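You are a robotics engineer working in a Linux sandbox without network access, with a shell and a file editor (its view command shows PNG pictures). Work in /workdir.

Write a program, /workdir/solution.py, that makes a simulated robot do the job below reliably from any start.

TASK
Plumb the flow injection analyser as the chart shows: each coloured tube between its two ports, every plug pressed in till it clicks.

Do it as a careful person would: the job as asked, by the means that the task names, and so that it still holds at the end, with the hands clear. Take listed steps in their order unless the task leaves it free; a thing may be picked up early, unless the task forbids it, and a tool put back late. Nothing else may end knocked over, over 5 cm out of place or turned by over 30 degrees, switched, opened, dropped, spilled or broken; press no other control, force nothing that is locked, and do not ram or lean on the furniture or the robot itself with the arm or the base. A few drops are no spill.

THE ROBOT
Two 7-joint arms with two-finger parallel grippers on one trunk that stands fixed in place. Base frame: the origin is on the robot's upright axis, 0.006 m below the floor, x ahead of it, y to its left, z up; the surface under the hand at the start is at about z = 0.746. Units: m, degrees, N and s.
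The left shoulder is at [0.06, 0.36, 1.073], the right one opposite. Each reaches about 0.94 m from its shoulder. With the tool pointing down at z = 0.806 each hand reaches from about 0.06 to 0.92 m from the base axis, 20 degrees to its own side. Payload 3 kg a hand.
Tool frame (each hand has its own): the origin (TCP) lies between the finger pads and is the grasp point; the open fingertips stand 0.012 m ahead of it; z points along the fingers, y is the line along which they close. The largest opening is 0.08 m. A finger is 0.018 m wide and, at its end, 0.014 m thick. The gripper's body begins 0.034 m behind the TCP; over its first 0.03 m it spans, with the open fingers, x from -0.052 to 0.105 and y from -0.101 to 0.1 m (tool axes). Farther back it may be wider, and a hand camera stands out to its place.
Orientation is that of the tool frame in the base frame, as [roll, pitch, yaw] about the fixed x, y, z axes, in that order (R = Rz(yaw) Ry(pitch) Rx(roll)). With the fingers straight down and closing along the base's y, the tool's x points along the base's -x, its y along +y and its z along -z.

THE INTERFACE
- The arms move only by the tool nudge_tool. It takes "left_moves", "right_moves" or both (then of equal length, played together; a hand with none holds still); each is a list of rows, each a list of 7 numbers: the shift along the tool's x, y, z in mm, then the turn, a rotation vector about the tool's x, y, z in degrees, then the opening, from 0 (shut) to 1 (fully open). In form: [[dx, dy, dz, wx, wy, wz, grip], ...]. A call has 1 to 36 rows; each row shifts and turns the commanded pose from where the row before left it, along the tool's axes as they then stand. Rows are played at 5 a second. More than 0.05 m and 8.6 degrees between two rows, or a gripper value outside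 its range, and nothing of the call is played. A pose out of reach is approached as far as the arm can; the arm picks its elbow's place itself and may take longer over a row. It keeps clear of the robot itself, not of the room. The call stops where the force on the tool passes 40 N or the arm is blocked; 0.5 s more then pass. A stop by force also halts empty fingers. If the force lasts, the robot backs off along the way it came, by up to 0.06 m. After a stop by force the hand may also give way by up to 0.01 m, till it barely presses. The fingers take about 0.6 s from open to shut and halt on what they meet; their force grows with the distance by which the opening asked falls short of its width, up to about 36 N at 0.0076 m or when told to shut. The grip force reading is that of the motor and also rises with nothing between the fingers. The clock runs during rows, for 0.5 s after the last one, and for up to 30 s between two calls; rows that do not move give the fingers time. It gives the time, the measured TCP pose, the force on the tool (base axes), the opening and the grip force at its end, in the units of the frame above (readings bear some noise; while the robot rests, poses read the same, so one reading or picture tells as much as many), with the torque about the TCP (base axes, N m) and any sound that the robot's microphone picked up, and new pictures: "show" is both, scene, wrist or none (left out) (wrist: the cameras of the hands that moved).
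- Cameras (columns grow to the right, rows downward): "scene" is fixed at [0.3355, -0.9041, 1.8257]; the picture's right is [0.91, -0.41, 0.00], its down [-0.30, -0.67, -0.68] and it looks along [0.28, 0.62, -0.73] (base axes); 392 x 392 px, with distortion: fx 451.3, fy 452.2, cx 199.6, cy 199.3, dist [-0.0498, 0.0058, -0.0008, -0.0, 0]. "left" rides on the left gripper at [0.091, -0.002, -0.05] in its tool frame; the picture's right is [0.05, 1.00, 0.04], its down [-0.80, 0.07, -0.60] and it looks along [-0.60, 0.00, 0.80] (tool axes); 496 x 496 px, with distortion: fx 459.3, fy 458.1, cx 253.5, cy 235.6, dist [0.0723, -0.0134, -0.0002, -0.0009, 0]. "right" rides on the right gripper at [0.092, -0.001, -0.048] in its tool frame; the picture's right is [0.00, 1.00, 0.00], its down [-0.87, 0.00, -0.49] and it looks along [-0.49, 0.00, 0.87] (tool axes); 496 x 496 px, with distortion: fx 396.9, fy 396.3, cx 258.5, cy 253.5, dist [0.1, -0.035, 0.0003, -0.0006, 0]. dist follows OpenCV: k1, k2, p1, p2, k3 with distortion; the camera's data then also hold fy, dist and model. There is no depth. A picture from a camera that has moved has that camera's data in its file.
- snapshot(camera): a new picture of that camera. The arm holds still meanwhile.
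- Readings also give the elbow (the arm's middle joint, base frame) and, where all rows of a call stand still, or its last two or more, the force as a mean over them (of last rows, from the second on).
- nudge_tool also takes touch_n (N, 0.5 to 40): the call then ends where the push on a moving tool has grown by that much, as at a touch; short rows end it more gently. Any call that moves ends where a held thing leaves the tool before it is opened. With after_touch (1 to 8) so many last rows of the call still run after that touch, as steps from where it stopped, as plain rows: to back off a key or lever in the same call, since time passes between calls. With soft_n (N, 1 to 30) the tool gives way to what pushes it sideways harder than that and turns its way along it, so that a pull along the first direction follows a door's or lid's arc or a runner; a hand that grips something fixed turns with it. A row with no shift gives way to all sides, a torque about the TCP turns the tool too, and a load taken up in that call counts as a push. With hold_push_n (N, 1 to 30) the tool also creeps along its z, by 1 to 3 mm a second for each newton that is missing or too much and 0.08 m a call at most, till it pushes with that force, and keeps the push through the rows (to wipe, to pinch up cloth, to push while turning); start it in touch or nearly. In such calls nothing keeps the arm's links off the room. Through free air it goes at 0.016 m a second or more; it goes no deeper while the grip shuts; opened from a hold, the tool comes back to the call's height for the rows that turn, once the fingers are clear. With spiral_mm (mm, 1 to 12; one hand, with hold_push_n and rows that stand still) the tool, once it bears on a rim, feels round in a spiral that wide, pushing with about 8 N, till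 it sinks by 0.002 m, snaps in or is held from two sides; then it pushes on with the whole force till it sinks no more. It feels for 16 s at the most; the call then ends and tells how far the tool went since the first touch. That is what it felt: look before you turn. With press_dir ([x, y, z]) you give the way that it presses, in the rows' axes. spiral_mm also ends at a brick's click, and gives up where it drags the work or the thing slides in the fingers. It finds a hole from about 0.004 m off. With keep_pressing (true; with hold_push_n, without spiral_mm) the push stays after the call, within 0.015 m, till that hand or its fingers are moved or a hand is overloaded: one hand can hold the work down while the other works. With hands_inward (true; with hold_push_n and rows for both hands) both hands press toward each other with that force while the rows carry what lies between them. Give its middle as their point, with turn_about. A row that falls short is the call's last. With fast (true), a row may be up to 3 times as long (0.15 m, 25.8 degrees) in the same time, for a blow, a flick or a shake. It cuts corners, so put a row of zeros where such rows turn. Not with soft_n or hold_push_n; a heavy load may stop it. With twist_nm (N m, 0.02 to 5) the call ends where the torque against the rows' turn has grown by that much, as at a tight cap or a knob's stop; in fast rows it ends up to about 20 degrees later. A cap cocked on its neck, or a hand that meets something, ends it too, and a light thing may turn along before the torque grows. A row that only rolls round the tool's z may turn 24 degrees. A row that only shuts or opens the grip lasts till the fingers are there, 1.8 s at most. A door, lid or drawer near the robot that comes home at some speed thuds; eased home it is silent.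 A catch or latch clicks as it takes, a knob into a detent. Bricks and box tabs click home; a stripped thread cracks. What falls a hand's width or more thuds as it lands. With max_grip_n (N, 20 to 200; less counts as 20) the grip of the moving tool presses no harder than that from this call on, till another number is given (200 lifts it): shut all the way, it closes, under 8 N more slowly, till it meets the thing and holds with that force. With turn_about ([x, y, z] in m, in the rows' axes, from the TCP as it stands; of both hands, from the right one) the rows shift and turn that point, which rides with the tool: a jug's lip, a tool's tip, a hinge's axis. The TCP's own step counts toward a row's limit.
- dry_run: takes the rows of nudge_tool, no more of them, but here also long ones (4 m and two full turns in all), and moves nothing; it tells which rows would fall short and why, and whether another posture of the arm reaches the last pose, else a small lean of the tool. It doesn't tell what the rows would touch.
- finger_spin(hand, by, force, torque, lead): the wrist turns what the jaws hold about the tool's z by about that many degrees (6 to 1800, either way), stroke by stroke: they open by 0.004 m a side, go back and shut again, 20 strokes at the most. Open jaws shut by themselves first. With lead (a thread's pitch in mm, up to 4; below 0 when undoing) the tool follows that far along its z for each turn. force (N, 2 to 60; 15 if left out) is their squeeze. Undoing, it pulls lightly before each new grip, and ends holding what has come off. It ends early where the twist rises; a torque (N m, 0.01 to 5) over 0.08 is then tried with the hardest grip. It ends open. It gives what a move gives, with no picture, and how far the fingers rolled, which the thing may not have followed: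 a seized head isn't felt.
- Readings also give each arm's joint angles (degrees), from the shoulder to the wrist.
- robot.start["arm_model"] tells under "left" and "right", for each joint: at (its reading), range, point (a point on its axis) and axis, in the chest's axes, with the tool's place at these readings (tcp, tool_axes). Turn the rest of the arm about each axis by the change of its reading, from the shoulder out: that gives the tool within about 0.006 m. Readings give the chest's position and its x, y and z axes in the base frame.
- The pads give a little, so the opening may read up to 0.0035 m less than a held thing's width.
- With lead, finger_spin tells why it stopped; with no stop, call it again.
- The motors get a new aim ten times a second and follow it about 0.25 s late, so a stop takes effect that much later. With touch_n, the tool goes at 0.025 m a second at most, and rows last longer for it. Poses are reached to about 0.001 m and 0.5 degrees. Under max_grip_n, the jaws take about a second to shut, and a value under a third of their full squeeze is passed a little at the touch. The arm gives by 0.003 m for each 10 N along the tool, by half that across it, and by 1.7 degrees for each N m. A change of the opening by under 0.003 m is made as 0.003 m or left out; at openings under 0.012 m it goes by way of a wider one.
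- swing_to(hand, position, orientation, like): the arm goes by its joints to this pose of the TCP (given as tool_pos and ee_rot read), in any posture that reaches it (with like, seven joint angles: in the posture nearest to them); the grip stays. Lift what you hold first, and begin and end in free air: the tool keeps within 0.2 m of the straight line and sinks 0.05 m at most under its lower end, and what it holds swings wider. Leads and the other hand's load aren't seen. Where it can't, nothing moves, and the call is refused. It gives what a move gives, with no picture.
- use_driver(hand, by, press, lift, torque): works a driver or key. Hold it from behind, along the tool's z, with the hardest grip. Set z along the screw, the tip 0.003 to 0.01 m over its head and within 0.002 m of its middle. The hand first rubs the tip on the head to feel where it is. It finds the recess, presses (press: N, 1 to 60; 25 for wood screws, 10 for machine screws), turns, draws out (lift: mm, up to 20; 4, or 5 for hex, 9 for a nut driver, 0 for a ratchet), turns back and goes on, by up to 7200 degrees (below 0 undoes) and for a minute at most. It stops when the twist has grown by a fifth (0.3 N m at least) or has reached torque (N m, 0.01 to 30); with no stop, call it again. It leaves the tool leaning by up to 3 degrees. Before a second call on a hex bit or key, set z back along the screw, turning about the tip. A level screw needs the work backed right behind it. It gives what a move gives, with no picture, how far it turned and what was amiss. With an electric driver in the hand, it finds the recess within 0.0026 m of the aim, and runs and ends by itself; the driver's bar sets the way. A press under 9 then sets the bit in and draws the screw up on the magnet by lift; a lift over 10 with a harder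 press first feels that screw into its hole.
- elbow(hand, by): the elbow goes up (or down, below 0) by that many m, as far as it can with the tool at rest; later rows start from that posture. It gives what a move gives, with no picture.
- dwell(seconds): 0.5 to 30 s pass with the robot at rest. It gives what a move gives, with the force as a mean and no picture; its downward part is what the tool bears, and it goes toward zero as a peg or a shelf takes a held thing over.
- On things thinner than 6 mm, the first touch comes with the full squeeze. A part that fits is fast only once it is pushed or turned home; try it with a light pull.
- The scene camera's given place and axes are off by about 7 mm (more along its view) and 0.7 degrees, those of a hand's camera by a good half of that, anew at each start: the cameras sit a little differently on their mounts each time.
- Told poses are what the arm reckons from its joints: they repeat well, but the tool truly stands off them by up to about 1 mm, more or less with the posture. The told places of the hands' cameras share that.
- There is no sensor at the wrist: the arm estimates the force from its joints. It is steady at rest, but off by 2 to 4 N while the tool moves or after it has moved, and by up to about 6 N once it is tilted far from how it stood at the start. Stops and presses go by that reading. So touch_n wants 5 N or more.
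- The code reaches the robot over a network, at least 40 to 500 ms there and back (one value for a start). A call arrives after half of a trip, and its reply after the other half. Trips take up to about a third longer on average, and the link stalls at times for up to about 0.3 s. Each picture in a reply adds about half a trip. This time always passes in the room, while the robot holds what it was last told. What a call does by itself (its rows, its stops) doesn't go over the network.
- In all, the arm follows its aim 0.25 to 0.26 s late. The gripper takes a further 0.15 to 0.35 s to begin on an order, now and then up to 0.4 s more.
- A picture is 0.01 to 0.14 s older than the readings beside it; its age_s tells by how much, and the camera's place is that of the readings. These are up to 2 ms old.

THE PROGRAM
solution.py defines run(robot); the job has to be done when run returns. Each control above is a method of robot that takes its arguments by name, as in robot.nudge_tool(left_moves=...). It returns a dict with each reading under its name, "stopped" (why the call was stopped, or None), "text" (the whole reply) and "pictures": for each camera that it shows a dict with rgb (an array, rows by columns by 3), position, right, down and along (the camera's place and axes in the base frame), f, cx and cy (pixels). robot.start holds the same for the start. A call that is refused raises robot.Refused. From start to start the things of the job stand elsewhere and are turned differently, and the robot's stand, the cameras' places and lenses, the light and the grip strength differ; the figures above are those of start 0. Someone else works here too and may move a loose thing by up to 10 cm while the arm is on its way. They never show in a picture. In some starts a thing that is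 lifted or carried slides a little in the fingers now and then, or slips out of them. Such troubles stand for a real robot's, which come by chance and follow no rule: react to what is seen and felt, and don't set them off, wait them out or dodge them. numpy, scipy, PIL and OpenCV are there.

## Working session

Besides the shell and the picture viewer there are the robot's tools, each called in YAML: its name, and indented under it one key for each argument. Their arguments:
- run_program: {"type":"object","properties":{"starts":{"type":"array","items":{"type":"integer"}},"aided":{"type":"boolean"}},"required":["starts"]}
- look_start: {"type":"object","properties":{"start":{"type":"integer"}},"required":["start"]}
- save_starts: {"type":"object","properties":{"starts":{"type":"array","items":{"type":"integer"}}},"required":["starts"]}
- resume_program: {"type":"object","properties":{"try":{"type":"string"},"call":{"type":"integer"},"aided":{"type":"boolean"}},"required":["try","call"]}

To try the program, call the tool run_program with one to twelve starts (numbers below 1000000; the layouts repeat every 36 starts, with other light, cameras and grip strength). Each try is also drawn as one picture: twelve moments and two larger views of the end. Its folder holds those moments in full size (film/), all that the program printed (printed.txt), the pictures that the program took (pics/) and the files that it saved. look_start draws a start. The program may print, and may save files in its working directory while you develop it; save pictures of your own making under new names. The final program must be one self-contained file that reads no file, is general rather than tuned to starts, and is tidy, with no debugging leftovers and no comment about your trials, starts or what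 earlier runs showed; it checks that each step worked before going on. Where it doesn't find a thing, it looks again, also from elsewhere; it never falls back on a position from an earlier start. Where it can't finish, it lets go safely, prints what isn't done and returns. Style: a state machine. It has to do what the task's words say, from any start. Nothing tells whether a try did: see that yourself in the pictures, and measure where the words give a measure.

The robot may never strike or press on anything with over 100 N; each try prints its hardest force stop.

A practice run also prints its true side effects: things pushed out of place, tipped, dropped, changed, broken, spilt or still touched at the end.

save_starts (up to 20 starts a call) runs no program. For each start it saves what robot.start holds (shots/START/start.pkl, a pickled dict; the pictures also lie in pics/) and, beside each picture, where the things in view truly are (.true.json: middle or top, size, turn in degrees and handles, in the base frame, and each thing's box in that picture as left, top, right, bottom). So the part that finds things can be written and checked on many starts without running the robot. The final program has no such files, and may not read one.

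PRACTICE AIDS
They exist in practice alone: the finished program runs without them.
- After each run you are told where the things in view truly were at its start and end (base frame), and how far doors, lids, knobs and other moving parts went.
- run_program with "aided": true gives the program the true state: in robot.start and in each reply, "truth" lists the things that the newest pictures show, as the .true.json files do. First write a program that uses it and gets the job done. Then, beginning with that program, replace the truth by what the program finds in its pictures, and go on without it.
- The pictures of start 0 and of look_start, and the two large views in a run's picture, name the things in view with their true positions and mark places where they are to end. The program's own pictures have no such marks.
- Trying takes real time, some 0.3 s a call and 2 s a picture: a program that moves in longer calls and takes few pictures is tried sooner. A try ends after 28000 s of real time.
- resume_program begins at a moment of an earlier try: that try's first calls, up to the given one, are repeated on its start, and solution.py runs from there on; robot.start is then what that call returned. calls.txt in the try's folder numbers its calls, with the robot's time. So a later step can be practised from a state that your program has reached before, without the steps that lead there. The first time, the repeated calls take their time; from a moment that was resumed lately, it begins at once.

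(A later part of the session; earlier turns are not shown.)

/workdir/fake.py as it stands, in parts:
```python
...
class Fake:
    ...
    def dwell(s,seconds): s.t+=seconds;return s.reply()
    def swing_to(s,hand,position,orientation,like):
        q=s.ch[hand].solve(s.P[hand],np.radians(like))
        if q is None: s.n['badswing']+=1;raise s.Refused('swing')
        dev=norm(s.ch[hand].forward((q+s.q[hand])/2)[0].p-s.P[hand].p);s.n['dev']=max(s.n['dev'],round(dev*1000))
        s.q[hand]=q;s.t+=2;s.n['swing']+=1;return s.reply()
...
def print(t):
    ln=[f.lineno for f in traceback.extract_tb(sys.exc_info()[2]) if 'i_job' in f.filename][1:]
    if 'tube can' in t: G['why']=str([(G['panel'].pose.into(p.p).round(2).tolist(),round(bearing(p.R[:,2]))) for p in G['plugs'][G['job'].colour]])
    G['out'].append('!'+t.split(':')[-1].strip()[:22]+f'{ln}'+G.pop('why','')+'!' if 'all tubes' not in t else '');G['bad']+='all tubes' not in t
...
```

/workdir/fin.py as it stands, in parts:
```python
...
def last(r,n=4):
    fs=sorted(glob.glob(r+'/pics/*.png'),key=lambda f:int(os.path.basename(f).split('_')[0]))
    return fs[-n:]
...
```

```bash
cd /workdir && cat src/i_job.py | head -420
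```

```text
# ---------------------------------------------------------------- the job

IN_FINGERS = ((0.002, 0.0006, 0.002, 6, 1.5), (0.0035, 0.001, 0.0045, 20, 2.5))  # as gripped, and if it has slid
ON_TABLE = ((0.0015, 0.002, 0.002, 6, 6), (0.007, 0.004, 0.004, 25, 8))  # lying flat, and if it is propped up
HOVER = 0.012  # the tip's height over the port while it is looked at
SETBACKS_A_TUBE, ROUNDS, TRIES_A_STEP, TRIES_A_PORT, STROKES_A_PORT = 12, 4, 3, 4, 6
TIME_LIMIT = 6000.0  # seconds, after which no further tube is begun
LIGHT_PUSH, CATCH_PUSH, FULL_PUSH = 11.0, 17.0, 31.0  # newtons
DEEP = 0.005  # a tip this far in has passed its port's catch
OUTWARD_GIVE = 0.29  # an arm that is pushed up also gives away from its shoulder, by this share

# Ways out of a tube's loop: the pull allowed, the fitter's step along its x and y, and the helper's swing.
SIDESTEPS = ((8, 0.035, 0, 12), (9, 0, 0, -25), (10, 0.01, 0.025, 30), (11, 0.01, -0.025, -35),
             (13, -0.03, 0, 30), (16, 0, 0, 0))


class Job:
    """The state machine. Each state is a method that gives the next one."""

    def __init__(self, robot):
        self.rig = Rig(robot)
        self.panel = self.planner = None
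        self.palettes, self.links, self.lying, self.decoys = {}, {}, {}, []
        self.queue, self.progress = [], {}
        self.colour, self.plans, self.plan = None, {}, None
        self.holds, self.seated, self.seat = {}, [], None
        self.setbacks, self.streaks, self.misses, self.strokes = [], Counter(), 0, []

    def run(self):
        state = self.survey
        while state is not None:
            state = self.step(state)

    def step(self, state):
        name, pops = state.__name__, self.rig.pops
        self.rig.whim = 1.5 * self.setbacks.count(name)
        try:
            following = state()
            self.streaks[name] = 0
        except (Setback, ValueError) as setback:  # the latter from a fit that has nothing to go by
            print(f"{self.colour or 'analyser'}, {name}: {setback}")
            self.setbacks.append(name)
            self.streaks[name] += 1
            following = self.take_stock
        if self.rig.pops > pops and len(self.seated) == 1 and state != self.draw_back:
            self.seated.clear()
            following = self.take_stock
        return following if following is None or len(self.setbacks) < 2 * SETBACKS_A_TUBE else self.finish

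    # ------------------------------------------------------------ helpers

    def cruise(self):
        """A height at which a hanging tube passes over everything."""
        return self.rig.floor + 0.37

    def rest(self, hand):
        return Pose(np.array([0.5, 0.36 * SIDE[hand], self.cruise()]), fingers_down(-40 * SIDE[hand]))

    def witness(self, view, colour=None, kind=Witness):
        return kind(view, self.palettes[view.hand], colour or self.colour, self.panel.scale)

    def held_plug(self, hand):
        return self.rig.pose(hand).then(self.holds[hand].grip.inverse())

    def grips(self, hand, hold):
        """Whether the jaws stand as they should with this hold."""
        if hold.kind == "tube":
            return 0.0003 < self.rig.width(hand) < 0.006
        return -0.0035 < self.rig.width(hand) - 2 * BODY_RADIUS * self.panel.scale < 0.002

    def check_grips(self):
        if not all(self.grips(hand, hold) for hand, hold in self.holds.items()):
            raise Setback("the tube has slipped")

    def measure_grip(self, hand, views, slack=0.0007):
        """Finds the plug in this hand's fingers anew."""
        self.check_grips()
        fit = locate([self.witness(view) for view in views], self.held_plug(hand), IN_FINGERS, slack)
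        if fit.score < 0.3:
            raise Setback("the plug doesn't show in the fingers")
        self.holds[hand] = self.holds[hand]._replace(grip=fit.plug.inverse().then(self.rig.pose(hand)))

    def close_on(self, hand, hold):
        self.rig.jaws(hand, SHUT)
        if not self.grips(hand, hold):
            raise Setback(f"the jaws closed to {1000 * self.rig.width(hand):.1f} mm")
        self.holds[hand] = hold

    def let_go(self, hand, opening):
        self.holds.pop(hand, None)
        self.rig.jaws(hand, opening)

    def withdraw(self, hand):
        """Opens a hand and draws it back from whatever it is near, if there is room for that."""
        rig = self.rig
        self.let_go(hand, max(rig.asked[hand], WIDE))
        pose = rig.pose(hand)
        if pose.p[2] < rig.floor + 0.15 or norm(pose.p - rig.pose(OTHER[hand]).p) < 0.25:
            with contextlib.suppress(Setback):
                rig.go(*({hand: pose.backed(back).shifted([0, aside * SIDE[hand], up])} for back, aside, up in
                         ((0.08, 0, 0), (0.05, 0.03, 0), (0, 0, 0.08), (0.03, 0, 0), (0, 0.06, 0.03))))

    def carry(self, goals, vias=None):
        """Travels with a tube that is fast at both ends, neither pulling it taut nor winding it round the fingers."""
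        rig, plan = self.rig, self.plan
        tether = min(TETHER, *(hold.hang - 0.03 for hold in self.holds.values()))

        def excess(poses):
            ends = [poses[hand].then(hold.grip.inverse()).p for hand, hold in self.holds.items()]
            ends += [self.planner.seated(port, 0).p for port in self.seated]
            wound = 0.0
            if plan.fitter in self.holds and self.holds[plan.fitter].kind == "rear":
                x, y, _ = max(poses[plan.fitter].into(ends), key=norm)
                wound = x - 0.3 * abs(y) - 0.015
            return np.array([norm(ends[0] - ends[-1]) - tether, wound])

        now = rig.stance().poses
        most = np.max([(0.0, 0.0), excess(now), excess({**now, **goals})], axis=0) + 0.006
        rig.travel(goals, vias=vias, allowed=lambda poses: all(excess(poses) < most))
        self.check_grips()

    def view_of(self, hand, target, yaw, lean, distance):
        """Takes the camera to look at a target, as near to this way as is easy; the other hand rests."""
        rig, other = self.rig, OTHER[hand]
        options = [(abs(off) / 60 + abs(more) / 20, rig.aimed(hand, target, yaw + off, lean + more, distance))
                   for off in (0, -25, 25, -50, 50, -90, 90, -135, 135, 180) for more in (0, -15, 15)]
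        pose = rig.cheapest(options, lambda pose: rig.strain({hand: pose, other: self.rest(other)}))[1]
        if pose is None:
            raise Setback("no place to look from")
        rig.asked[hand] = FULL_OPENING
        rig.travel({hand: pose, other: self.rest(other)}, rig.floor + 0.2)
        return rig.look(hand)

    def overviews(self, x, y, lean, distance):
        """Both cameras look at their own side of the table."""
        rig = self.rig
        rig.asked = dict.fromkeys(HANDS, FULL_OPENING)
        rig.travel({hand: rig.aimed(hand, [x, y * SIDE[hand], rig.floor], 0, lean, distance) for hand in HANDS})
        return [rig.look(hand) for hand in HANDS]

    def lying_plugs(self, witness, decoys=()):
        screens = [thing for name, thing in self.rig.room.items() if name not in (*HANDS, "housing")]
        return find_lying(witness, self.panel, screens, decoys)

    def note_lying(self, views):
        """Notes where the tubes that are still to be fitted lie in these views."""
        for colour in self.unfinished():
            found = max((self.lying_plugs(self.witness(view, colour), self.decoys) for view in views),
                        key=lambda fits: sum(fit.score - SURE for fit in fits))
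            if found:
                self.lying[colour] = np.mean([fit.plug.backed(0.02).p for fit in found], axis=0)

    def unfinished(self):
        return [colour for colour in COLOURS if len(self.progress.get(colour, ())) < 2]

    def free_ports(self):
        return [port for port in PORTS if not any(port in seated for seated in self.progress.values())]

    def set_panel(self, panel):
        self.panel, self.planner, self.rig.floor = panel, Planner(self.rig, panel), panel.table
        self.rig.room.update(analyser_parts(panel))

    def follow_panel(self, view):
        """The analyser is light and may slide, so its place is taken anew from this view."""
        self.set_panel(track(view, self.panel, self.free_ports()))

    # ------------------------------------------------------------ looking round

    def survey(self):
        """Finds the analyser and sets the cameras right on its ports."""
        rig = self.rig
        views = self.overviews(0.66, 0.27 - 0.03 * (len(self.setbacks) % 4), 20, 0.6)
        panel = find_panel(views, rig.floor + PANEL_HEIGHT)
        if panel is None:
            views.append(self.view_of(HANDS[len(self.setbacks) % 2], [0.66, 0.0, rig.floor], 0, 20, 0.55))
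            panel = find_panel(views[-1:], rig.floor + PANEL_HEIGHT) or find_panel(views, rig.floor + PANEL_HEIGHT)
        if panel is None:
            raise Setback("the analyser doesn't show")
        for hand in HANDS:
            for yaw, lean, distance in ((0, 15, 0.36), (-85, 40, 0.3), (-165, 15, 0.3)):
                views.append(self.view_of(hand, panel.pose.p, yaw * SIDE[hand], lean, distance))
        for _ in range(2):
            panel, fixes, miss = calibrate(views, panel)
        if miss > 0.5:
            raise Setback("the views of the ports disagree")
        for view in views:
            view.correct(fixes[view.hand])
        rig.fixes = fixes
        self.set_panel(panel)
        self.palettes = {hand: Palette([view for view in views if view.hand == hand], panel) for hand in HANDS}
        return self.study_chart

    def study_chart(self):
        """Reads which ports each tube joins, and sees what stands beside the chart."""
        for hand, aside in itertools.product(HANDS[::-1], (0.0, -0.13, 0.13)):
            target = [0.97, self.panel.pose.p[1] + aside, self.panel.table + 0.13]
            view = self.view_of(hand, target, -12 * SIDE[hand], 45, 0.62)
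            chart = read_chart(view, self.palettes[hand], self.panel)
            if chart is not None:
                break
        else:
            raise Setback("the chart can't be read")
        links, pose, half = chart
        room = self.rig.room
        room["chart"] = Body.block(pose, -half - 0.01, half + 0.01)
        known = [thing for name, thing in room.items() if name not in HANDS]
        room.update({view.hand: find_standing(view, self.panel.table, known)
                     for view in self.overviews(0.98, 0.43, 38, 0.7)})
        self.links = links
        self.queue = ROUNDS * sorted(links, key=lambda colour: np.dot(np.sum(links[colour], axis=0), [1, 0.1]))
        return self.next_tube

    def search(self):
        """Looks all over the table for the tube."""
        places = [(0.66, 0.27, 20, 0.6), (0.48, 0.2, 5, 0.5), (0.6, 0.48, 15, 0.55), (0.82, 0.22, 28, 0.55)]
        for place in np.roll(places, -len(self.setbacks), axis=0):
            self.note_lying(self.overviews(*place))
            if self.colour in self.lying:
                return self.pick
        raise Setback("the tube doesn't show anywhere")

    def inspect(self):
        """Looks whether a port that had its plug stands empty again."""
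        self.colour, self.seated = None, []
        views = [self.view_of(hand, self.panel.pose.out([0, 0.05 * SIDE[hand], 0]), yaw * SIDE[hand], lean, 0.38)
                 for hand in HANDS for yaw, lean in ((0, 35), (-80, 30))]
        for seated in self.progress.values():
            seated[:] = [port for port in seated
                         if sum(shows_empty(view, self.panel.port(port), self.panel.scale) for view in views) < 2]
        return self.next_tube if self.waiting() else self.finish

    # ------------------------------------------------------------ choosing the next step

    def waiting(self):
        return [colour for colour in self.queue if colour in self.unfinished() and self.rig.reply["time"] < TIME_LIMIT]

    def next_tube(self):
        self.setbacks, self.streaks, self.decoys, self.plan = [], Counter(), [], None
        if not self.waiting():
            return self.inspect
        self.colour = self.waiting()[0]
        self.queue.remove(self.colour)
        self.seated = self.progress.setdefault(self.colour, [])
        self.plans = {hand: self.planner.link(hand, self.links[self.colour]) for hand in HANDS}
        if all(plan.seats is None for plan in self.plans.values()):
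            print(f"{self.colour}: its ports are out of reach")
            return self.next_tube
        return self.choose

    def rear_slant(self, hold, plan):
        """The slant, as near to the planned one as can be, at which the fitter gets at a plug held like this."""
        offered = slant_of(hold.grip)
        return float(np.clip(plan.seats[len(self.seated)].slant, offered - 42, offered - 5))

    def can_offer(self, hand, hold, plan):
        """Whether this hold lets the plan's fitter take the plug from behind."""
        off = abs(self.rear_slant(hold, plan) - plan.seats[len(self.seated)].slant)
        return hand == plan.helper and hold.kind == "front" and off < (20 if self.seated else 2.5)

    def best_plan(self, hand, hold):
        """The plan with the least cost, counting how often the tube would have to change hands."""
        def cost(plan):
            if plan.seats is None or self.can_offer(hand, hold, plan):
                return plan.cost
            return plan.cost + (1.5 if hand == plan.fitter else 3.0)

        plan = min(self.plans.values(), key=cost)
        return plan._replace(cost=cost(plan))

    def choose(self):
        """The next step, from what is seated and what the hands hold."""
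        self.check_grips()
        if len(self.seated) == 2:
            return self.next_tube
        if len(self.setbacks) >= SETBACKS_A_TUBE:
            return self.put_down if self.holds else self.next_tube
        if not self.holds:
            return self.unplug if self.seated else self.pick if self.colour in self.lying else self.search
        hand, hold = next(iter(self.holds.items()))
        if self.plan is None:
            self.plan = self.best_plan(hand, hold)
        ready = hand == self.plan.fitter and hold.kind == "rear"
        if len(self.holds) == 2:
            return self.bring_first if ready else self.change_hands
        if self.can_offer(hand, hold, self.plan):
            return self.hand_over
        if self.seated:
            return self.bring_second if ready else self.put_down
        return self.catch

    def take_stock(self):
        """After a setback: feels what the hands still hold. A step that keeps failing gets a fresh grip."""
        rig = self.rig
        rig.call("dwell", seconds=1.0)
        for hand in sorted(HANDS, key=rig.width):
            if hand in self.holds and self.grips(hand, self.holds[hand]):
                continue
            if list(self.holds) == [hand] and self.grips(hand, self.holds[hand]._replace(kind="tube")):
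                self.holds[hand] = self.holds[hand]._replace(kind="tube")
            else:
                self.withdraw(hand)
        if not self.links:
            return self.survey if self.panel is None else self.study_chart
        if self.colour is None:
            return self.inspect
        lowest = min((rig.pose(hand).p[2] for hand in self.holds), default=np.inf)
        if lowest < self.panel.z + 0.12 and not self.seated:
            with contextlib.suppress(Setback):
                rig.go({hand: rig.pose(hand).shifted(0.12 * UP) for hand in HANDS})
        if self.holds and max(self.streaks.values()) >= TRIES_A_STEP:
            self.streaks.clear()
            return self.put_down
        return self.choose

    # ------------------------------------------------------------ taking a tube up

    def grasps(self, witness, plugs):
        """Ways to take the lying tube, each as (cost, (what is gripped, hold))."""
        scale = self.panel.scale
        for plug in plugs:
            plug = levelled(plug)
            for slant, skew in itertools.product((10, 5, 0), (0, -15, 15)):
                hold = Hold("front", front_grip(slant, scale), TUBE_LENGTH)
                yield (10 - slant) / 15 + abs(skew) / 25, (plug.turned(EX, skew), hold)
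            places = [(0.8, plug, "body", 0.006, TUBE_LENGTH)]
            places += [(2.5 + count / 25, place, "tube", 0.01, TUBE_LENGTH - 0.005 * (count + 2))
                       for count, place in enumerate(trace_tube(witness, plug, 0.1))][3::2]
            for (cost, place, kind, depth, hang), slant, way, skew in itertools.product(
                    places, (0, 10, -15, 20, -30, -42), (0, 180), (0, -18, 18, -36, 36)):
                grip = Pose(np.zeros(3), turn(EX, way)).then(cross_grip(0.0, slant, depth))
                cost += (slant / 25) ** 2 + way / 360 + (skew / 22) ** (2 if kind == "tube" else 4)
                yield cost, (place.turned(EX, skew), Hold(kind, grip, hang))

    def landing(self, place, hold):
        """The tool's pose for a grasp, with the fingertips just on what the thing lies on."""
        tool = place.then(hold.grip)
        ground = max(self.panel.z if self.panel.covers(place.p) else self.panel.table, place.p[2] - 0.014)
        lowest = tool.out([[-0.009, 0, FINGERTIP], [0.009, 0, FINGERTIP]])[:, 2].min()
        return tool.backed((lowest - ground) / tool.R[2, 2])

    def pick(self):
        """Takes the tube off the table, by the front of a plug if that can be done."""
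        rig, place = self.rig, self.lying.pop(self.colour)
        hand = "left" if place[1] > 0 else "right"
        outward = bearing(place - rig.chains[hand].points[0])
        far = self.witness(self.view_of(hand, place, outward - 100 * SIDE[hand], 18, 0.32))
        plugs = [fit.plug for fit in self.lying_plugs(far)]
        if not plugs:
            self.decoys = [*self.decoys[-2:], place]
            raise Setback("the tube isn't where it seemed to lie")
        self.lying[self.colour] = plugs[0].backed(0.02).p
        clutter = np.max([self.palettes[hand].likeness(far.rgb, colour, 0.65 * np.median(far.rgb))
                          for colour in COLOURS], axis=0)
        soles = np.array([[(x, y * way, 7) for x in range(-9, 10, 3) for y in range(11, 29, 3)]
                          for way in (-1, 1)]) / 1000

        def strain(option):
            tool = self.landing(*option)
            return 12 * far.view.sample(tool.out(soles), clutter).mean() + rig.strain({hand: tool}, 0.025)

        options = [(cost + self.best_plan(hand, grasp[1]).cost, grasp) for cost, grasp in self.grasps(far, plugs)]
        grasp = rig.cheapest(options, strain)[1]
        if grasp is None:
            raise Setback("the tube can't be reached")
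        place, hold = grasp
        rig.asked[hand] = 0.025
        rig.travel({hand: self.landing(place, hold).shifted(0.045 * UP)}, rig.floor + 0.19)
        near = self.witness(rig.look(hand))
        plug = min(plugs, key=lambda plug: norm(plug.p - place.p))
        if hold.kind == "tube":
            across = place.out(np.outer(np.linspace(-0.005, 0.005, 11), EY))
            there = near.view.sample(across[None], near.image)[..., 0].max() > 0.4
        else:
            fit = locate([near, far], plug, ON_TABLE, 0.0007)
            there = fit.scores[0] > SURE
            place, plug = levelled(fit.plug).then(levelled(plug).inverse().then(place)), fit.plug
        if not there:
            raise Setback("the tube has been moved")
        tool = self.landing(place, hold)
        rig.move(hand, tool.shifted(0.004 * UP))
        if rig.shift(hand, tool.p - 0.003 * UP - rig.pose(hand).p, CREEP, touch_n=6):
            rig.shift(hand, 0.0003 * UP, CREEP)
        if hold.kind != "tube":
            place = place.turned(EY, np.degrees(np.arcsin(plug.R[2, 2])))
            grip = place.inverse().then(rig.pose(hand))
            hold = hold._replace(grip=Pose(grip.p * [1, 0, 1], grip.R))
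        self.close_on(hand, hold)
        self.plan = None
        del self.lying[self.colour]
        rig.move(hand, tool.shifted(0.02 * UP))
        over = Pose(np.mean([plug.p for plug in plugs], axis=0) - 0.04 * heading(outward), tool.R)
        stops = rig.chains[hand].way(over.at_height(rig.floor + 0.25), self.rest(hand), np.linspace(0, 1, 9))
        rig.travel(rig.cheapest(enumerate({hand: stop} for stop in stops), rig.strain)[1])
        return self.choose

    # ------------------------------------------------------------ from hand to hand

    def catch(self):
        """The free hand takes the hanging plug by its front; a tube that has kept a bend is turned to suit."""
        rig = self.rig
        (holder, hold), = self.holds.items()
        catcher, side = OTHER[holder], SIDE[holder]
        toward_camera = outlet(hold)[0] > 0
        R = fingers_down(50 * side, -20) if toward_camera else fingers_down(-90 * side, -5)
        top = Pose(self.planner.clearing + [0.02, 0.0, 0.11], R)
        under = top.out([0.04 if toward_camera else -0.03, 0, 0]) - hold.hang * UP
        slant = SPREAD_APART + (max(self.plan.seats[int(hold.kind == "rear")].slant, 0)
                                if catcher == self.plan.helper else 0)
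        grip = front_grip(slant, self.panel.scale)
        aside, ready = (Pose(under, fingers_down(yaw * side)).then(grip) for yaw in (115, 85))
        rig.asked[catcher] = 0.04
        rig.travel({holder: top, catcher: aside.backed(0.13)}, self.cruise() - 0.08)
        witnesses = [self.witness(rig.look(catcher), kind=AirWitness)]
        rig.travel({catcher: ready.backed(0.12)})
        witnesses.insert(0, self.witness(rig.look(catcher), kind=AirWitness))
        fit = find_hanging(witnesses, top.p)
        if fit is None:
            raise Setback("no plug hangs from the hand")
        plug, skew, poses = self.plan_catch(holder, fit.plug, ready, grip)
        rig.travel({**poses, catcher: poses[catcher].backed(0.1)})
```

View /workdir/v/end32.png

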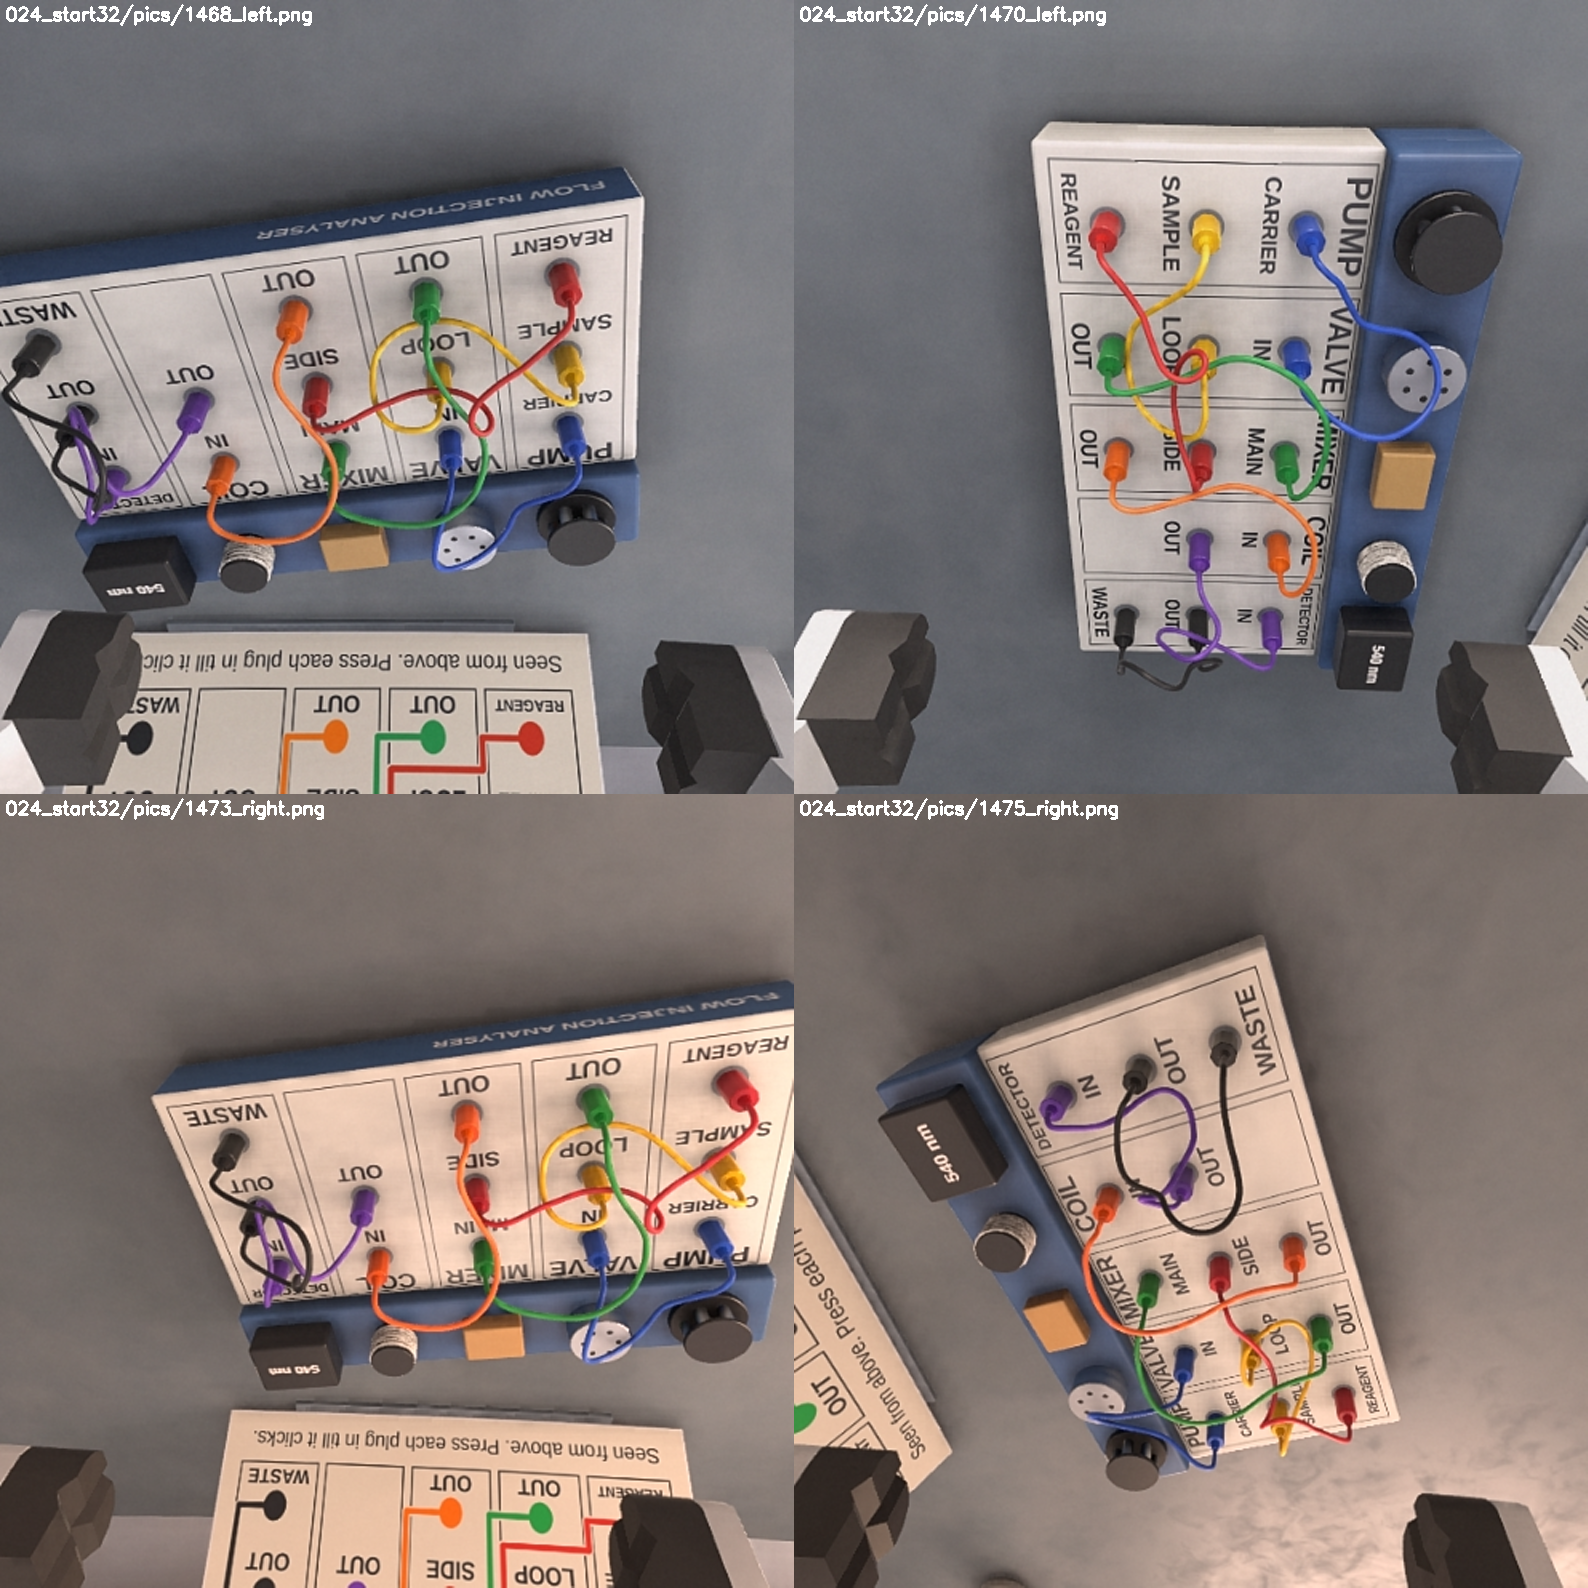

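```bash
cd /workdir && sed -n 420,773p src/i_job.py
```

```text
        rig.travel({**poses, catcher: poses[catcher].backed(0.1)})
        plug = self.sight_hanging(catcher, poses[catcher].backed(0.04), plug)
        rig.move(catcher, plug.turned(EX, skew).then(grip))
        self.close_on(catcher, Hold("front", grip, TUBE_LENGTH))
        return self.choose

    def plan_catch(self, holder, hanging, ready, grip):
        """Where the holder best brings the hanging plug, the grip's skew, and both hands' poses then."""
        rig, catcher, top = self.rig, OTHER[holder], self.rig.pose(holder)
        easy = heading(100 * SIDE[holder]) + (ready.R[2, 2] - 0.5) * UP
        options = []
        for spin, roll, part in itertools.product(range(-180, 180, 30), range(-90, 91, 15), (0, 1)):
            motion = Pose(top.p, turn(UP, spin)).then(Pose(-top.p, np.eye(3)))
            motion = motion.shifted(part * (ready.p + 0.02 * UP - motion.out(hanging.p)))
            plug = motion.then(hanging)
            plug = Pose(plug.p, frame(plug.R[:, 2], -ready.R[:, 2])).turned(UP, roll)
            for skew in (0, -12, 12):
                tool = plug.turned(EX, skew).then(grip)
                cost = abs(spin) / 50 + abs(skew) / 30 + part / 2 + norm(ready.step_to(tool)[3:]) / 40
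                if tool.R[2, 2] < ready.R[2, 2] + 0.15 and angle_between(tool.R[:, 2], easy) < 50:
                    options.append((cost, (plug, skew, {holder: motion.then(top), catcher: tool})))
        best = rig.cheapest(options, lambda option: max(
            rig.strain({**option[2], catcher: option[2][catcher].backed(back)}) for back in (0.0, 0.1)))[1]
        if best is None:
            raise Setback("the hanging plug can't be reached")
        return best

    def sight_hanging(self, hand, near, guess):
        """The hanging plug's pose, seen from beside this pose and from it; the views agree once it hangs still."""
        for _ in range(3):
            witnesses = []
            for asides in ((0.045, -0.045, 0.0), (0.0,)):
                self.rig.go(*({hand: near.shifted(aside * SIDE[hand] * near.R[:, 1])} for aside in asides))
                witnesses.insert(0, self.witness(self.rig.look(hand), kind=AirWitness))
            fit = fit_plug(witnesses, guess, SWUNG, 4)
            if fit.scores[0] > SURE and min(fit.scores) > max(fit.scores) - 0.3:
                return sharpen(witnesses, fit.plug, 0.0007)
        raise Setback("the hanging plug has swung away")

    def side_by_side(self, holder, wanted):
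        """Stops that bring the hand that caught the lower plug round to these poses, shifted into the clearing."""
        rig, catcher = self.rig, OTHER[holder]
        place = self.planner.clearing - 0.04 * UP - 0.06 * SIDE[holder] * EY
        goals = {hand: pose.shifted(place - wanted[catcher].p) for hand, pose in wanted.items()}
        drop = rig.pose(holder).p[2] - rig.pose(catcher).p[2]
        if drop < 0.08:
            return [rig.stance().poses, goals]
        halfway = {hand: rig.chains[hand].way(rig.pose(hand), pose, 0.5)[0] for hand, pose in goals.items()}
        aside = unit((wanted[catcher].p - wanted[holder].p) * [1, 1, 0]) - 0.5 * UP
        halfway[catcher] = Pose(halfway[holder].p + min(0.62 * self.holds[holder].hang, 0.12) * aside,
                                halfway[catcher].R)
        return [halfway, goals]

    def change_hands(self):
        """The hand that caught the lower plug lifts it, and the first hand lets its end down."""
        rig = self.rig
        (holder, hold), (catcher, _) = self.holds.items()
        side, options = SIDE[holder], []
        apart, rise = (np.interp(hold.hang, (0.1, 0.2), ends) for ends in ((0.075, 0.115), (-0.025, 0.04)))
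        for spin, lower in itertools.product(range(-150, 151, 30), (0.0, 0.025)):
            wanted = {holder: Pose(np.zeros(3), turn(UP, spin) @ rig.pose(holder).R),
                      catcher: Pose(np.array([0.0, -apart * side, rise - lower]), fingers_down(75 * side, 60))}
            astray = angle_between(wanted[holder].out(outlet(hold)), -side * EY)
            options.append((abs(spin) / 80 + (astray / 60) ** 2 + 20 * lower, self.side_by_side(holder, wanted)))
        stops = rig.cheapest(options, lambda stops: rig.strain(stops[-1], 0.04))[1]
        if stops is None:
            raise Setback("the hands can't stand side by side")
        self.carry(stops[-1], stops[:-1])
        self.let_go(holder, 0.04)
        rig.travel({holder: rig.pose(holder).shifted([0, 0.1 * side, 0.07]),
                    catcher: rig.pose(catcher).at_height(self.cruise())})
        return self.choose

    def hand_over(self):
        """The helper offers its plug, and the fitter takes it from behind."""
        rig, plan = self.rig, self.plan
        fitter, helper = plan.fitter, plan.helper
        slant = self.rear_slant(self.holds[helper], plan)
        meeting = self.planner.meeting(fitter, self.holds[helper].grip, slant, *self.seated)[1]
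        if meeting is None:
            raise Setback("the hands can't meet")
        plug, offering = meeting
        grip = rear_grip(slant)
        rig.asked[fitter] = WIDE
        goals = {fitter: plug.then(grip).backed(RUN_UP), helper: offering}
        if self.seated:
            self.carry(goals)
        else:
            rig.travel(goals, self.cruise())
        far = rig.look(fitter)
        tool = self.sight_offered([far], plug).then(grip)
        # Coming in from above, the palm lays the tube down on the side away from the camera.
        rig.go(*({fitter: tool.backed(0.1).shifted(above * tool.R[:, 0])} for above in (0.08, 0.05, 0.025, 0.0)))
        rig.go(*({fitter: tool.backed(back)} for back in (0.025, 0.04, 0.06)), pace=0.012)
        tool = self.sight_offered([rig.look(fitter), far], plug).then(grip)
        *aside, behind = tool.into(rig.pose(fitter).p)
        if norm(aside) > -0.15 * behind:
            rig.move(fitter, tool.backed(-0.8 * behind))
        rig.go(*({fitter: tool.backed(short)} for short in np.arange(0, 0.006, 0.0007)), pace=SLOW)
        self.close_on(fitter, Hold("rear", grip.backed(-tool.into(rig.pose(fitter).p)[2]), 0.18))
        self.let_go(helper, WIDE)
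        rig.move(helper, rig.pose(helper).backed(0.03).shifted(0.03 * plug.R[:, 2]), STEADY)
        return self.choose

    def sight_offered(self, views, planned):
        """The offered plug's pose, if it is near enough to the planned one."""
        self.measure_grip(self.plan.helper, views)
        held = self.held_plug(self.plan.helper)
        if angle_between(held.R[:, 2], planned.R[:, 2]) > 12:
            raise Setback("the plug has turned in the fingers")
        return Pose(held.p, frame(held.R[:, 2], planned.R[:, 0]))

    # ------------------------------------------------------------ at the ports

    def pressing(self, seat):
        """The fitter's pose when the plug, as it lies in the fingers, is home."""
        return self.planner.seated(seat.port, seat.yaw).then(self.holds[self.plan.fitter].grip)

    def over_port(self, height):
        """The fitter's pose that holds its plug upright with the tip this high over its port."""
        return self.pressing(self.seat).shifted((height + TIP_LENGTH * self.panel.scale) * UP)

    def tip_to_port(self):
        tip = self.held_plug(self.plan.fitter).backed(-(BODY_HALF + TIP_LENGTH) * self.panel.scale)
        return self.panel.port(self.seat.port) - tip.p

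    def take_seat(self, helping):
        """Fixes how the fitter stands over its next port; gives what `helping` finds for the helper then."""
        rig, fitter, planned = self.rig, self.plan.fitter, self.plan.seats[len(self.seated)]
        found = {}

        def strain(seat):
            cost = rig.strain({fitter: self.pressing(seat)})
            if cost < np.inf:
                more, found[seat] = helping(self.pressing(seat))
                cost += max(more - 1.0, 0.0)
            return cost

        options = [(abs(off) / 40, planned._replace(yaw=planned.yaw + off)) for off in range(-60, 61, 15)]
        self.seat = rig.cheapest(options, strain)[1]
        if self.seat is None:
            raise Setback("the port can't be reached with this grip")
        return found[self.seat]

    def come_down(self, helper_pose):
        """From high over the port, both hands go down to where the port now is."""
        rig, plan = self.rig, self.plan
        was = self.panel.port(self.seat.port)
        self.follow_panel(rig.look(plan.fitter))
        moved = self.panel.port(self.seat.port) - was
        if norm(moved) > 0.015:
            return self.choose
        self.carry({plan.fitter: self.over_port(0.05), plan.helper: helper_pose.shifted(moved + 0.038 * UP)})
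        rig.go({plan.fitter: self.over_port(HOVER), plan.helper: helper_pose.shifted(moved)}, pace=SLOW)
        return self.line_up

    def bring_first(self):
        """Both hands carry the tube to its first port."""
        plan = self.plan
        first, second = plan.seats
        _, waiting = self.take_seat(functools.partial(
            self.planner.meeting, plan.fitter, self.holds[plan.helper].grip, second.slant, first.port))
        high = {plan.fitter: self.over_port(HOVER + 0.12), plan.helper: waiting.shifted(0.12 * UP)}
        self.carry(high, self.side_by_side(plan.fitter, high))
        return self.come_down(waiting)

    def bring_second(self):
        """The fitter carries the free plug round the seated one to its port, and the helper goes to watch."""
        rig, plan = self.rig, self.plan
        watching = self.take_seat(functools.partial(self.planner.lookout, plan.fitter))
        first, second = self.panel.port(self.seated[0]), self.panel.port(self.seat.port)
        rise = np.sqrt(max(TETHER ** 2 - norm(second - first) ** 2, 0))
        high = self.over_port(np.clip(rise, 0.05, 0.11))
        aside = watching.shifted([0, -0.08 * SIDE[plan.fitter], 0.06])
        chain, start = rig.chains[plan.fitter], rig.pose(plan.fitter)
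        parts = np.linspace(0, 1, int(abs(chain.yaw(high) - chain.yaw(start)) / 80) + 3)[1:-1]
        orbit = [Pose(first - 0.04 * heading(chain.yaw(pose)) + 0.14 * UP, pose.R)
                 for pose in chain.way(start, high, parts)]
        self.carry({plan.fitter: high, plan.helper: aside}, [{plan.fitter: pose, plan.helper: aside} for pose in orbit])
        return self.come_down(watching)

    def line_up(self):
        """Both cameras see the plug and the ports together; the plug is set upright at its port's mouth."""
        rig, plan = self.rig, self.plan
        views = [rig.look(plan.fitter), rig.look(plan.helper)]
        for view in views[::-1]:
            self.follow_panel(view)
        place = self.panel.port(self.seat.port)
        ports = sorted(self.free_ports(), key=lambda port: norm(self.panel.port(port) - place))
        anchored = [anchor(view, self.panel, ports) for view in views]
        self.measure_grip(plan.fitter, views, 0.0003 if all(anchored) else 0.0007)
        for colour in set(TINTS) - set(self.unfinished()):
            away = find_crossing([self.witness(view, colour) for view in views], place, self.held_plug(plan.fitter))
            if away is not None and len(self.strokes) < STROKES_A_PORT:
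                self.strokes.append(away)
                return self.brush
        rig.move(plan.fitter, self.over_port(0.006), 0.003)
        for gain in (0.7, 0.5, 0.4, 0.4, 0.3):
            rig.shift(plan.fitter, self.tip_to_port() * [gain, gain, 0] - CREEP * UP, SLOW)
        return self.press

    def brush(self):
        """Another tube lies over the port: the plug comes down beside it and pushes it away."""
        rig, plan = self.rig, self.plan
        place, waiting = self.panel.port(self.seat.port), rig.pose(plan.helper)
        plugs = np.reshape([self.panel.port(port) for port in PORTS if port not in self.free_ports()], (-1, 3))
        away = heading(self.strokes[-1] + (0, 180, 45, -45)[(len(self.strokes) - 1) % 4])
        for reach, height in ((0.0, 0.05), (-0.016, 0.05), (-0.016, 0.001), (0.03, 0.001), (0.0, 0.005)):
            shifts = [shift for shift in np.linspace(reach * away, 0, 9) if all(norm(plugs - place - shift) > 0.03)]
            poses = {plan.fitter: self.over_port(height), plan.helper: waiting.shifted(max(height - HOVER, 0) * UP)}
            rig.go(*({hand: pose.shifted(shift) for hand, pose in poses.items()} for shift in shifts), pace=SLOW)
        return self.line_up

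    def press(self):
        """Presses straight down till the plug clicks, or gives up if it stands on the rim or on a tube."""
        rig, hand = self.rig, self.plan.fitter
        clicks, past_catch = rig.clicks, False
        if self.misses >= 2:
            rig.shift(hand, -0.005 * UP, CREEP, touch_n=6)
            down = -UP @ rig.pose(hand).R
            rig.play({hand: [np.zeros(6)] * 3}, hold_push_n=9, spiral_mm=self.misses, press_dir=down.tolist())
        start = aim = last = rig.pose(hand).p
        inward = unit((rig.chains[hand].points[0] - start) * [1, 1, 0])
        for _ in range(20):
            depth, push, gain = self.tip_to_port()[2], rig.force(hand)[2], last[2] - rig.pose(hand).p[2]
            most = FULL_PUSH if depth > 0.0012 else LIGHT_PUSH + 3 * self.misses
            if rig.clicks > clicks or push > most or past_catch and gain < 0.0009:
                break
            past_catch, last = push > CATCH_PUSH and depth > DEEP and gain > 0.0014, rig.pose(hand).p
            give = last[2] - aim[2]
            step = 0.001 if give < 0.001 else 0.0025
            ahead = start + inward * OUTWARD_GIVE * (give + 0.5 * step) * (give >= 0.001)
            ahead[2] = aim[2] - step
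            aim = rig.pose(hand).p if rig.shift(hand, ahead - aim, 0.0013) else ahead
        rig.shift(hand, np.append(start[:2], rig.pose(hand).p[2]) - aim, 0.003)
        return self.release if rig.clicks > clicks else self.draw_back

    def draw_back(self):
        """No click came: the plug is lifted off for another try. If it was well in, a tube lies under it."""
        rig, hand = self.rig, self.plan.fitter
        blocked = self.tip_to_port()[2] > DEEP
        rig.shift(hand, 0.025 * UP, 0.003)
        self.misses = (self.misses + 1) % TRIES_A_PORT
        if not self.misses:
            raise Setback("the plug doesn't go in")
        rig.move(hand, self.over_port(HOVER))
        if blocked and len(self.strokes) < STROKES_A_PORT:
            self.strokes.append(90.0 * self.misses)
            return self.brush
        return self.line_up

    def release(self):
        rig, hand = self.rig, self.plan.fitter
        self.seated.append(self.seat.port)
        self.misses, self.strokes = 0, []
        self.let_go(hand, AJAR)
        rig.shift(hand, 0.024 * UP, SLOW)
        rig.jaws(hand, 0.04)
        return self.rise

    def rise(self):
        """The fitter goes up gently. If a tube holds it, it sinks, narrows its jaws and steps aside.

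        The tube in hand may hang over the fitter's cable box, so the helper then swings its end past that box.
        """
        rig, hand = self.rig, self.plan.fitter
        start, waiting = rig.pose(hand), rig.pose(self.plan.helper)
        behind = wrap(bearing(-start.R[:, 0]) - bearing(waiting.p - start.p))
        for pull, x, y, past in SIDESTEPS:
            with contextlib.suppress(Setback):
                rig.go(*({hand: rig.pose(hand).at_height(start.p[2] + lift)} for lift in (0.11, 0.07, 0.03, 0.0)),
                       touch_n=pull)
                return self.choose
            low = start.at_height(max(start.p[2], rig.pose(hand).p[2] - 0.025))
            rig.shift(hand, (low.p[2] - rig.pose(hand).p[2]) * UP, 0.003)
            rig.jaws(hand, 0.014)
            swing, parts = behind + past * np.copysign(1, behind), (1, 0.75, 0.5)
            orbit = [Pose(start.p + turn(UP, part * swing) @ (waiting.p - start.p), waiting.R) for part in parts]
            for choices in ([{helper: pose} for helper in self.holds for pose in orbit],
                            [{hand: low.shifted(part * start.R @ [x, y, 0])} for part in parts]):
                with contextlib.suppress(Setback):
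                    rig.go(*choices, touch_n=6)
        raise Setback("the hand is caught")

    # ------------------------------------------------------------ going back a step, and the end

    def unplug(self):
        """The tube's other end is loose, so the seated plug is drawn out to begin anew with it in hand."""
        self.plan = self.plan or min(self.plans.values(), key=lambda plan: plan.cost)
        rig, hand, port = self.rig, self.plan.fitter, self.seated[0]
        witness = self.witness(self.view_of(hand, self.panel.port(port), 0, 5, 0.3))
        self.follow_panel(witness.view)
        yaws = range(0, 360, 15)
        rays = np.array([[radius * heading(yaw) + (0.03 + radius) * UP for radius in (0.012, 0.016, 0.02)]
                         for yaw in yaws])
        tube = witness.view.sample(self.panel.port(port) + rays, witness.image)[..., 0].mean(1)
        facing = yaws[tube.argmax()]
        seat = min((self.planner.seat(hand, port, facing + way) for way in (0, 180)), key=lambda pair: pair[0])[1]
        if seat is None:
            raise Setback("the seated plug can't be reached")
        grip = rear_grip(seat.slant)
        tool = self.planner.seated(port, seat.yaw).then(grip)
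        rig.asked[hand] = 0.026
        rig.travel({hand: tool.shifted(0.1 * UP)}, rig.floor + 0.2)
        rig.move(hand, tool.shifted(0.02 * UP))
        rig.shift(hand, tool.p - rig.pose(hand).p, 0.002, touch_n=12)
        if self.setbacks.count("unplug") > 1:
            self.seated.clear()
        self.close_on(hand, Hold("rear" if abs(wrap(seat.yaw - facing)) < 50 else "body", grip, 0.18))
        self.seated.clear()
        rig.shift(hand, 0.03 * UP, 0.003)
        rig.move(hand, tool.shifted(0.12 * UP), STEADY)
        return self.choose

    def put_down(self):
        """Lays the held end down: on a free part of the table, or close by if the other end is seated."""
        rig = self.rig
        if len(self.holds) == 2:
            return self.change_hands
        hand, = self.holds
        if self.seated:
            with contextlib.suppress(Setback):
                rig.go(*({hand: rig.pose(hand).at_height(self.panel.z + height)} for height in (0.05, 0.07, 0.1)),
                       pace=SLOW)
        else:
            taken = np.array([*self.lying.values(), *map(self.panel.port, PORTS)])
            spots = level_grid((0.54, 0.72), (0.2, 0.45), rig.floor + 0.04, 0.04).reshape(-1, 3) * [1, SIDE[hand], 1]
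            spot = Pose(spots[cdist(spots, taken).min(1).argmax()], fingers_down(-90 * SIDE[hand]))
            along = 0.08 * SIDE[hand] * EY
            rig.travel({hand: spot.shifted(0.23 * UP - along), OTHER[hand]: self.rest(OTHER[hand])}, self.cruise())
            rig.move(hand, spot.shifted(along), STEADY)
            self.lying[self.colour] = spot.p - 0.035 * UP
        self.withdraw(hand)
        return self.choose

    def finish(self):
        """Lets go, takes the hands clear and tells what is left undone."""
        rig = self.rig
        with contextlib.suppress(Setback):
            if len(self.holds) == 2:
                self.withdraw(self.plan.helper)
            if self.holds:
                self.put_down()
        for hand in HANDS:
            with contextlib.suppress(Setback):
                self.withdraw(hand)
        with contextlib.suppress(Setback):
            rig.travel({hand: self.rest(hand) for hand in HANDS}, rig.floor + 0.25)
        missing = self.unfinished()
        print("not plumbed: " + ", ".join(missing) if missing else "all tubes are plumbed")


def run(robot):
    Job(robot).run()
```

```bash
cd /workdir && cat > sheet.py <<'E'
# sheet.py run from to [step] [cols]
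import sys,glob,os,cv2,numpy as np,json
r='runs/'+sys.argv[1].replace('s','_start'); a,b=int(sys.argv[2]),int(sys.argv[3]); st=int(sys.argv[4]) if len(sys.argv)>4 else 1
cols=int(sys.argv[5]) if len(sys.argv)>5 else 4
n=lambda f:int(os.path.basename(f).split('_')[0])
fs=[f for f in sorted(glob.glob(r+'/pics/*.png'),key=n) if a<=n(f)<=b][::st]
ims=[];S=min(496,1600//cols)
for f in fs:
    im=cv2.resize(cv2.imread(f),(S,S),interpolation=cv2.INTER_AREA); j=json.load(open(f[:-3]+'json'))
    t=os.path.basename(f)[:-4]+' '+' '.join(f'{x:.2f}' for x in j['position'])
    cv2.putText(im,t,(3,14),0,.45,(0,0,0),3);cv2.putText(im,t,(3,14),0,.45,(255,255,255),1); ims.append(im)
ims+=[ims[0]*0]*(-len(ims)%cols)
cv2.imwrite(sys.argv[6] if len(sys.argv)>6 else 'v/a.png',np.vstack([np.hstack(ims[i:i+cols]) for i in range(0,len(ims),cols)])); print(len(fs))
E
python sheet.py 024s32 1020 1400 2 7
```

```text
29
```

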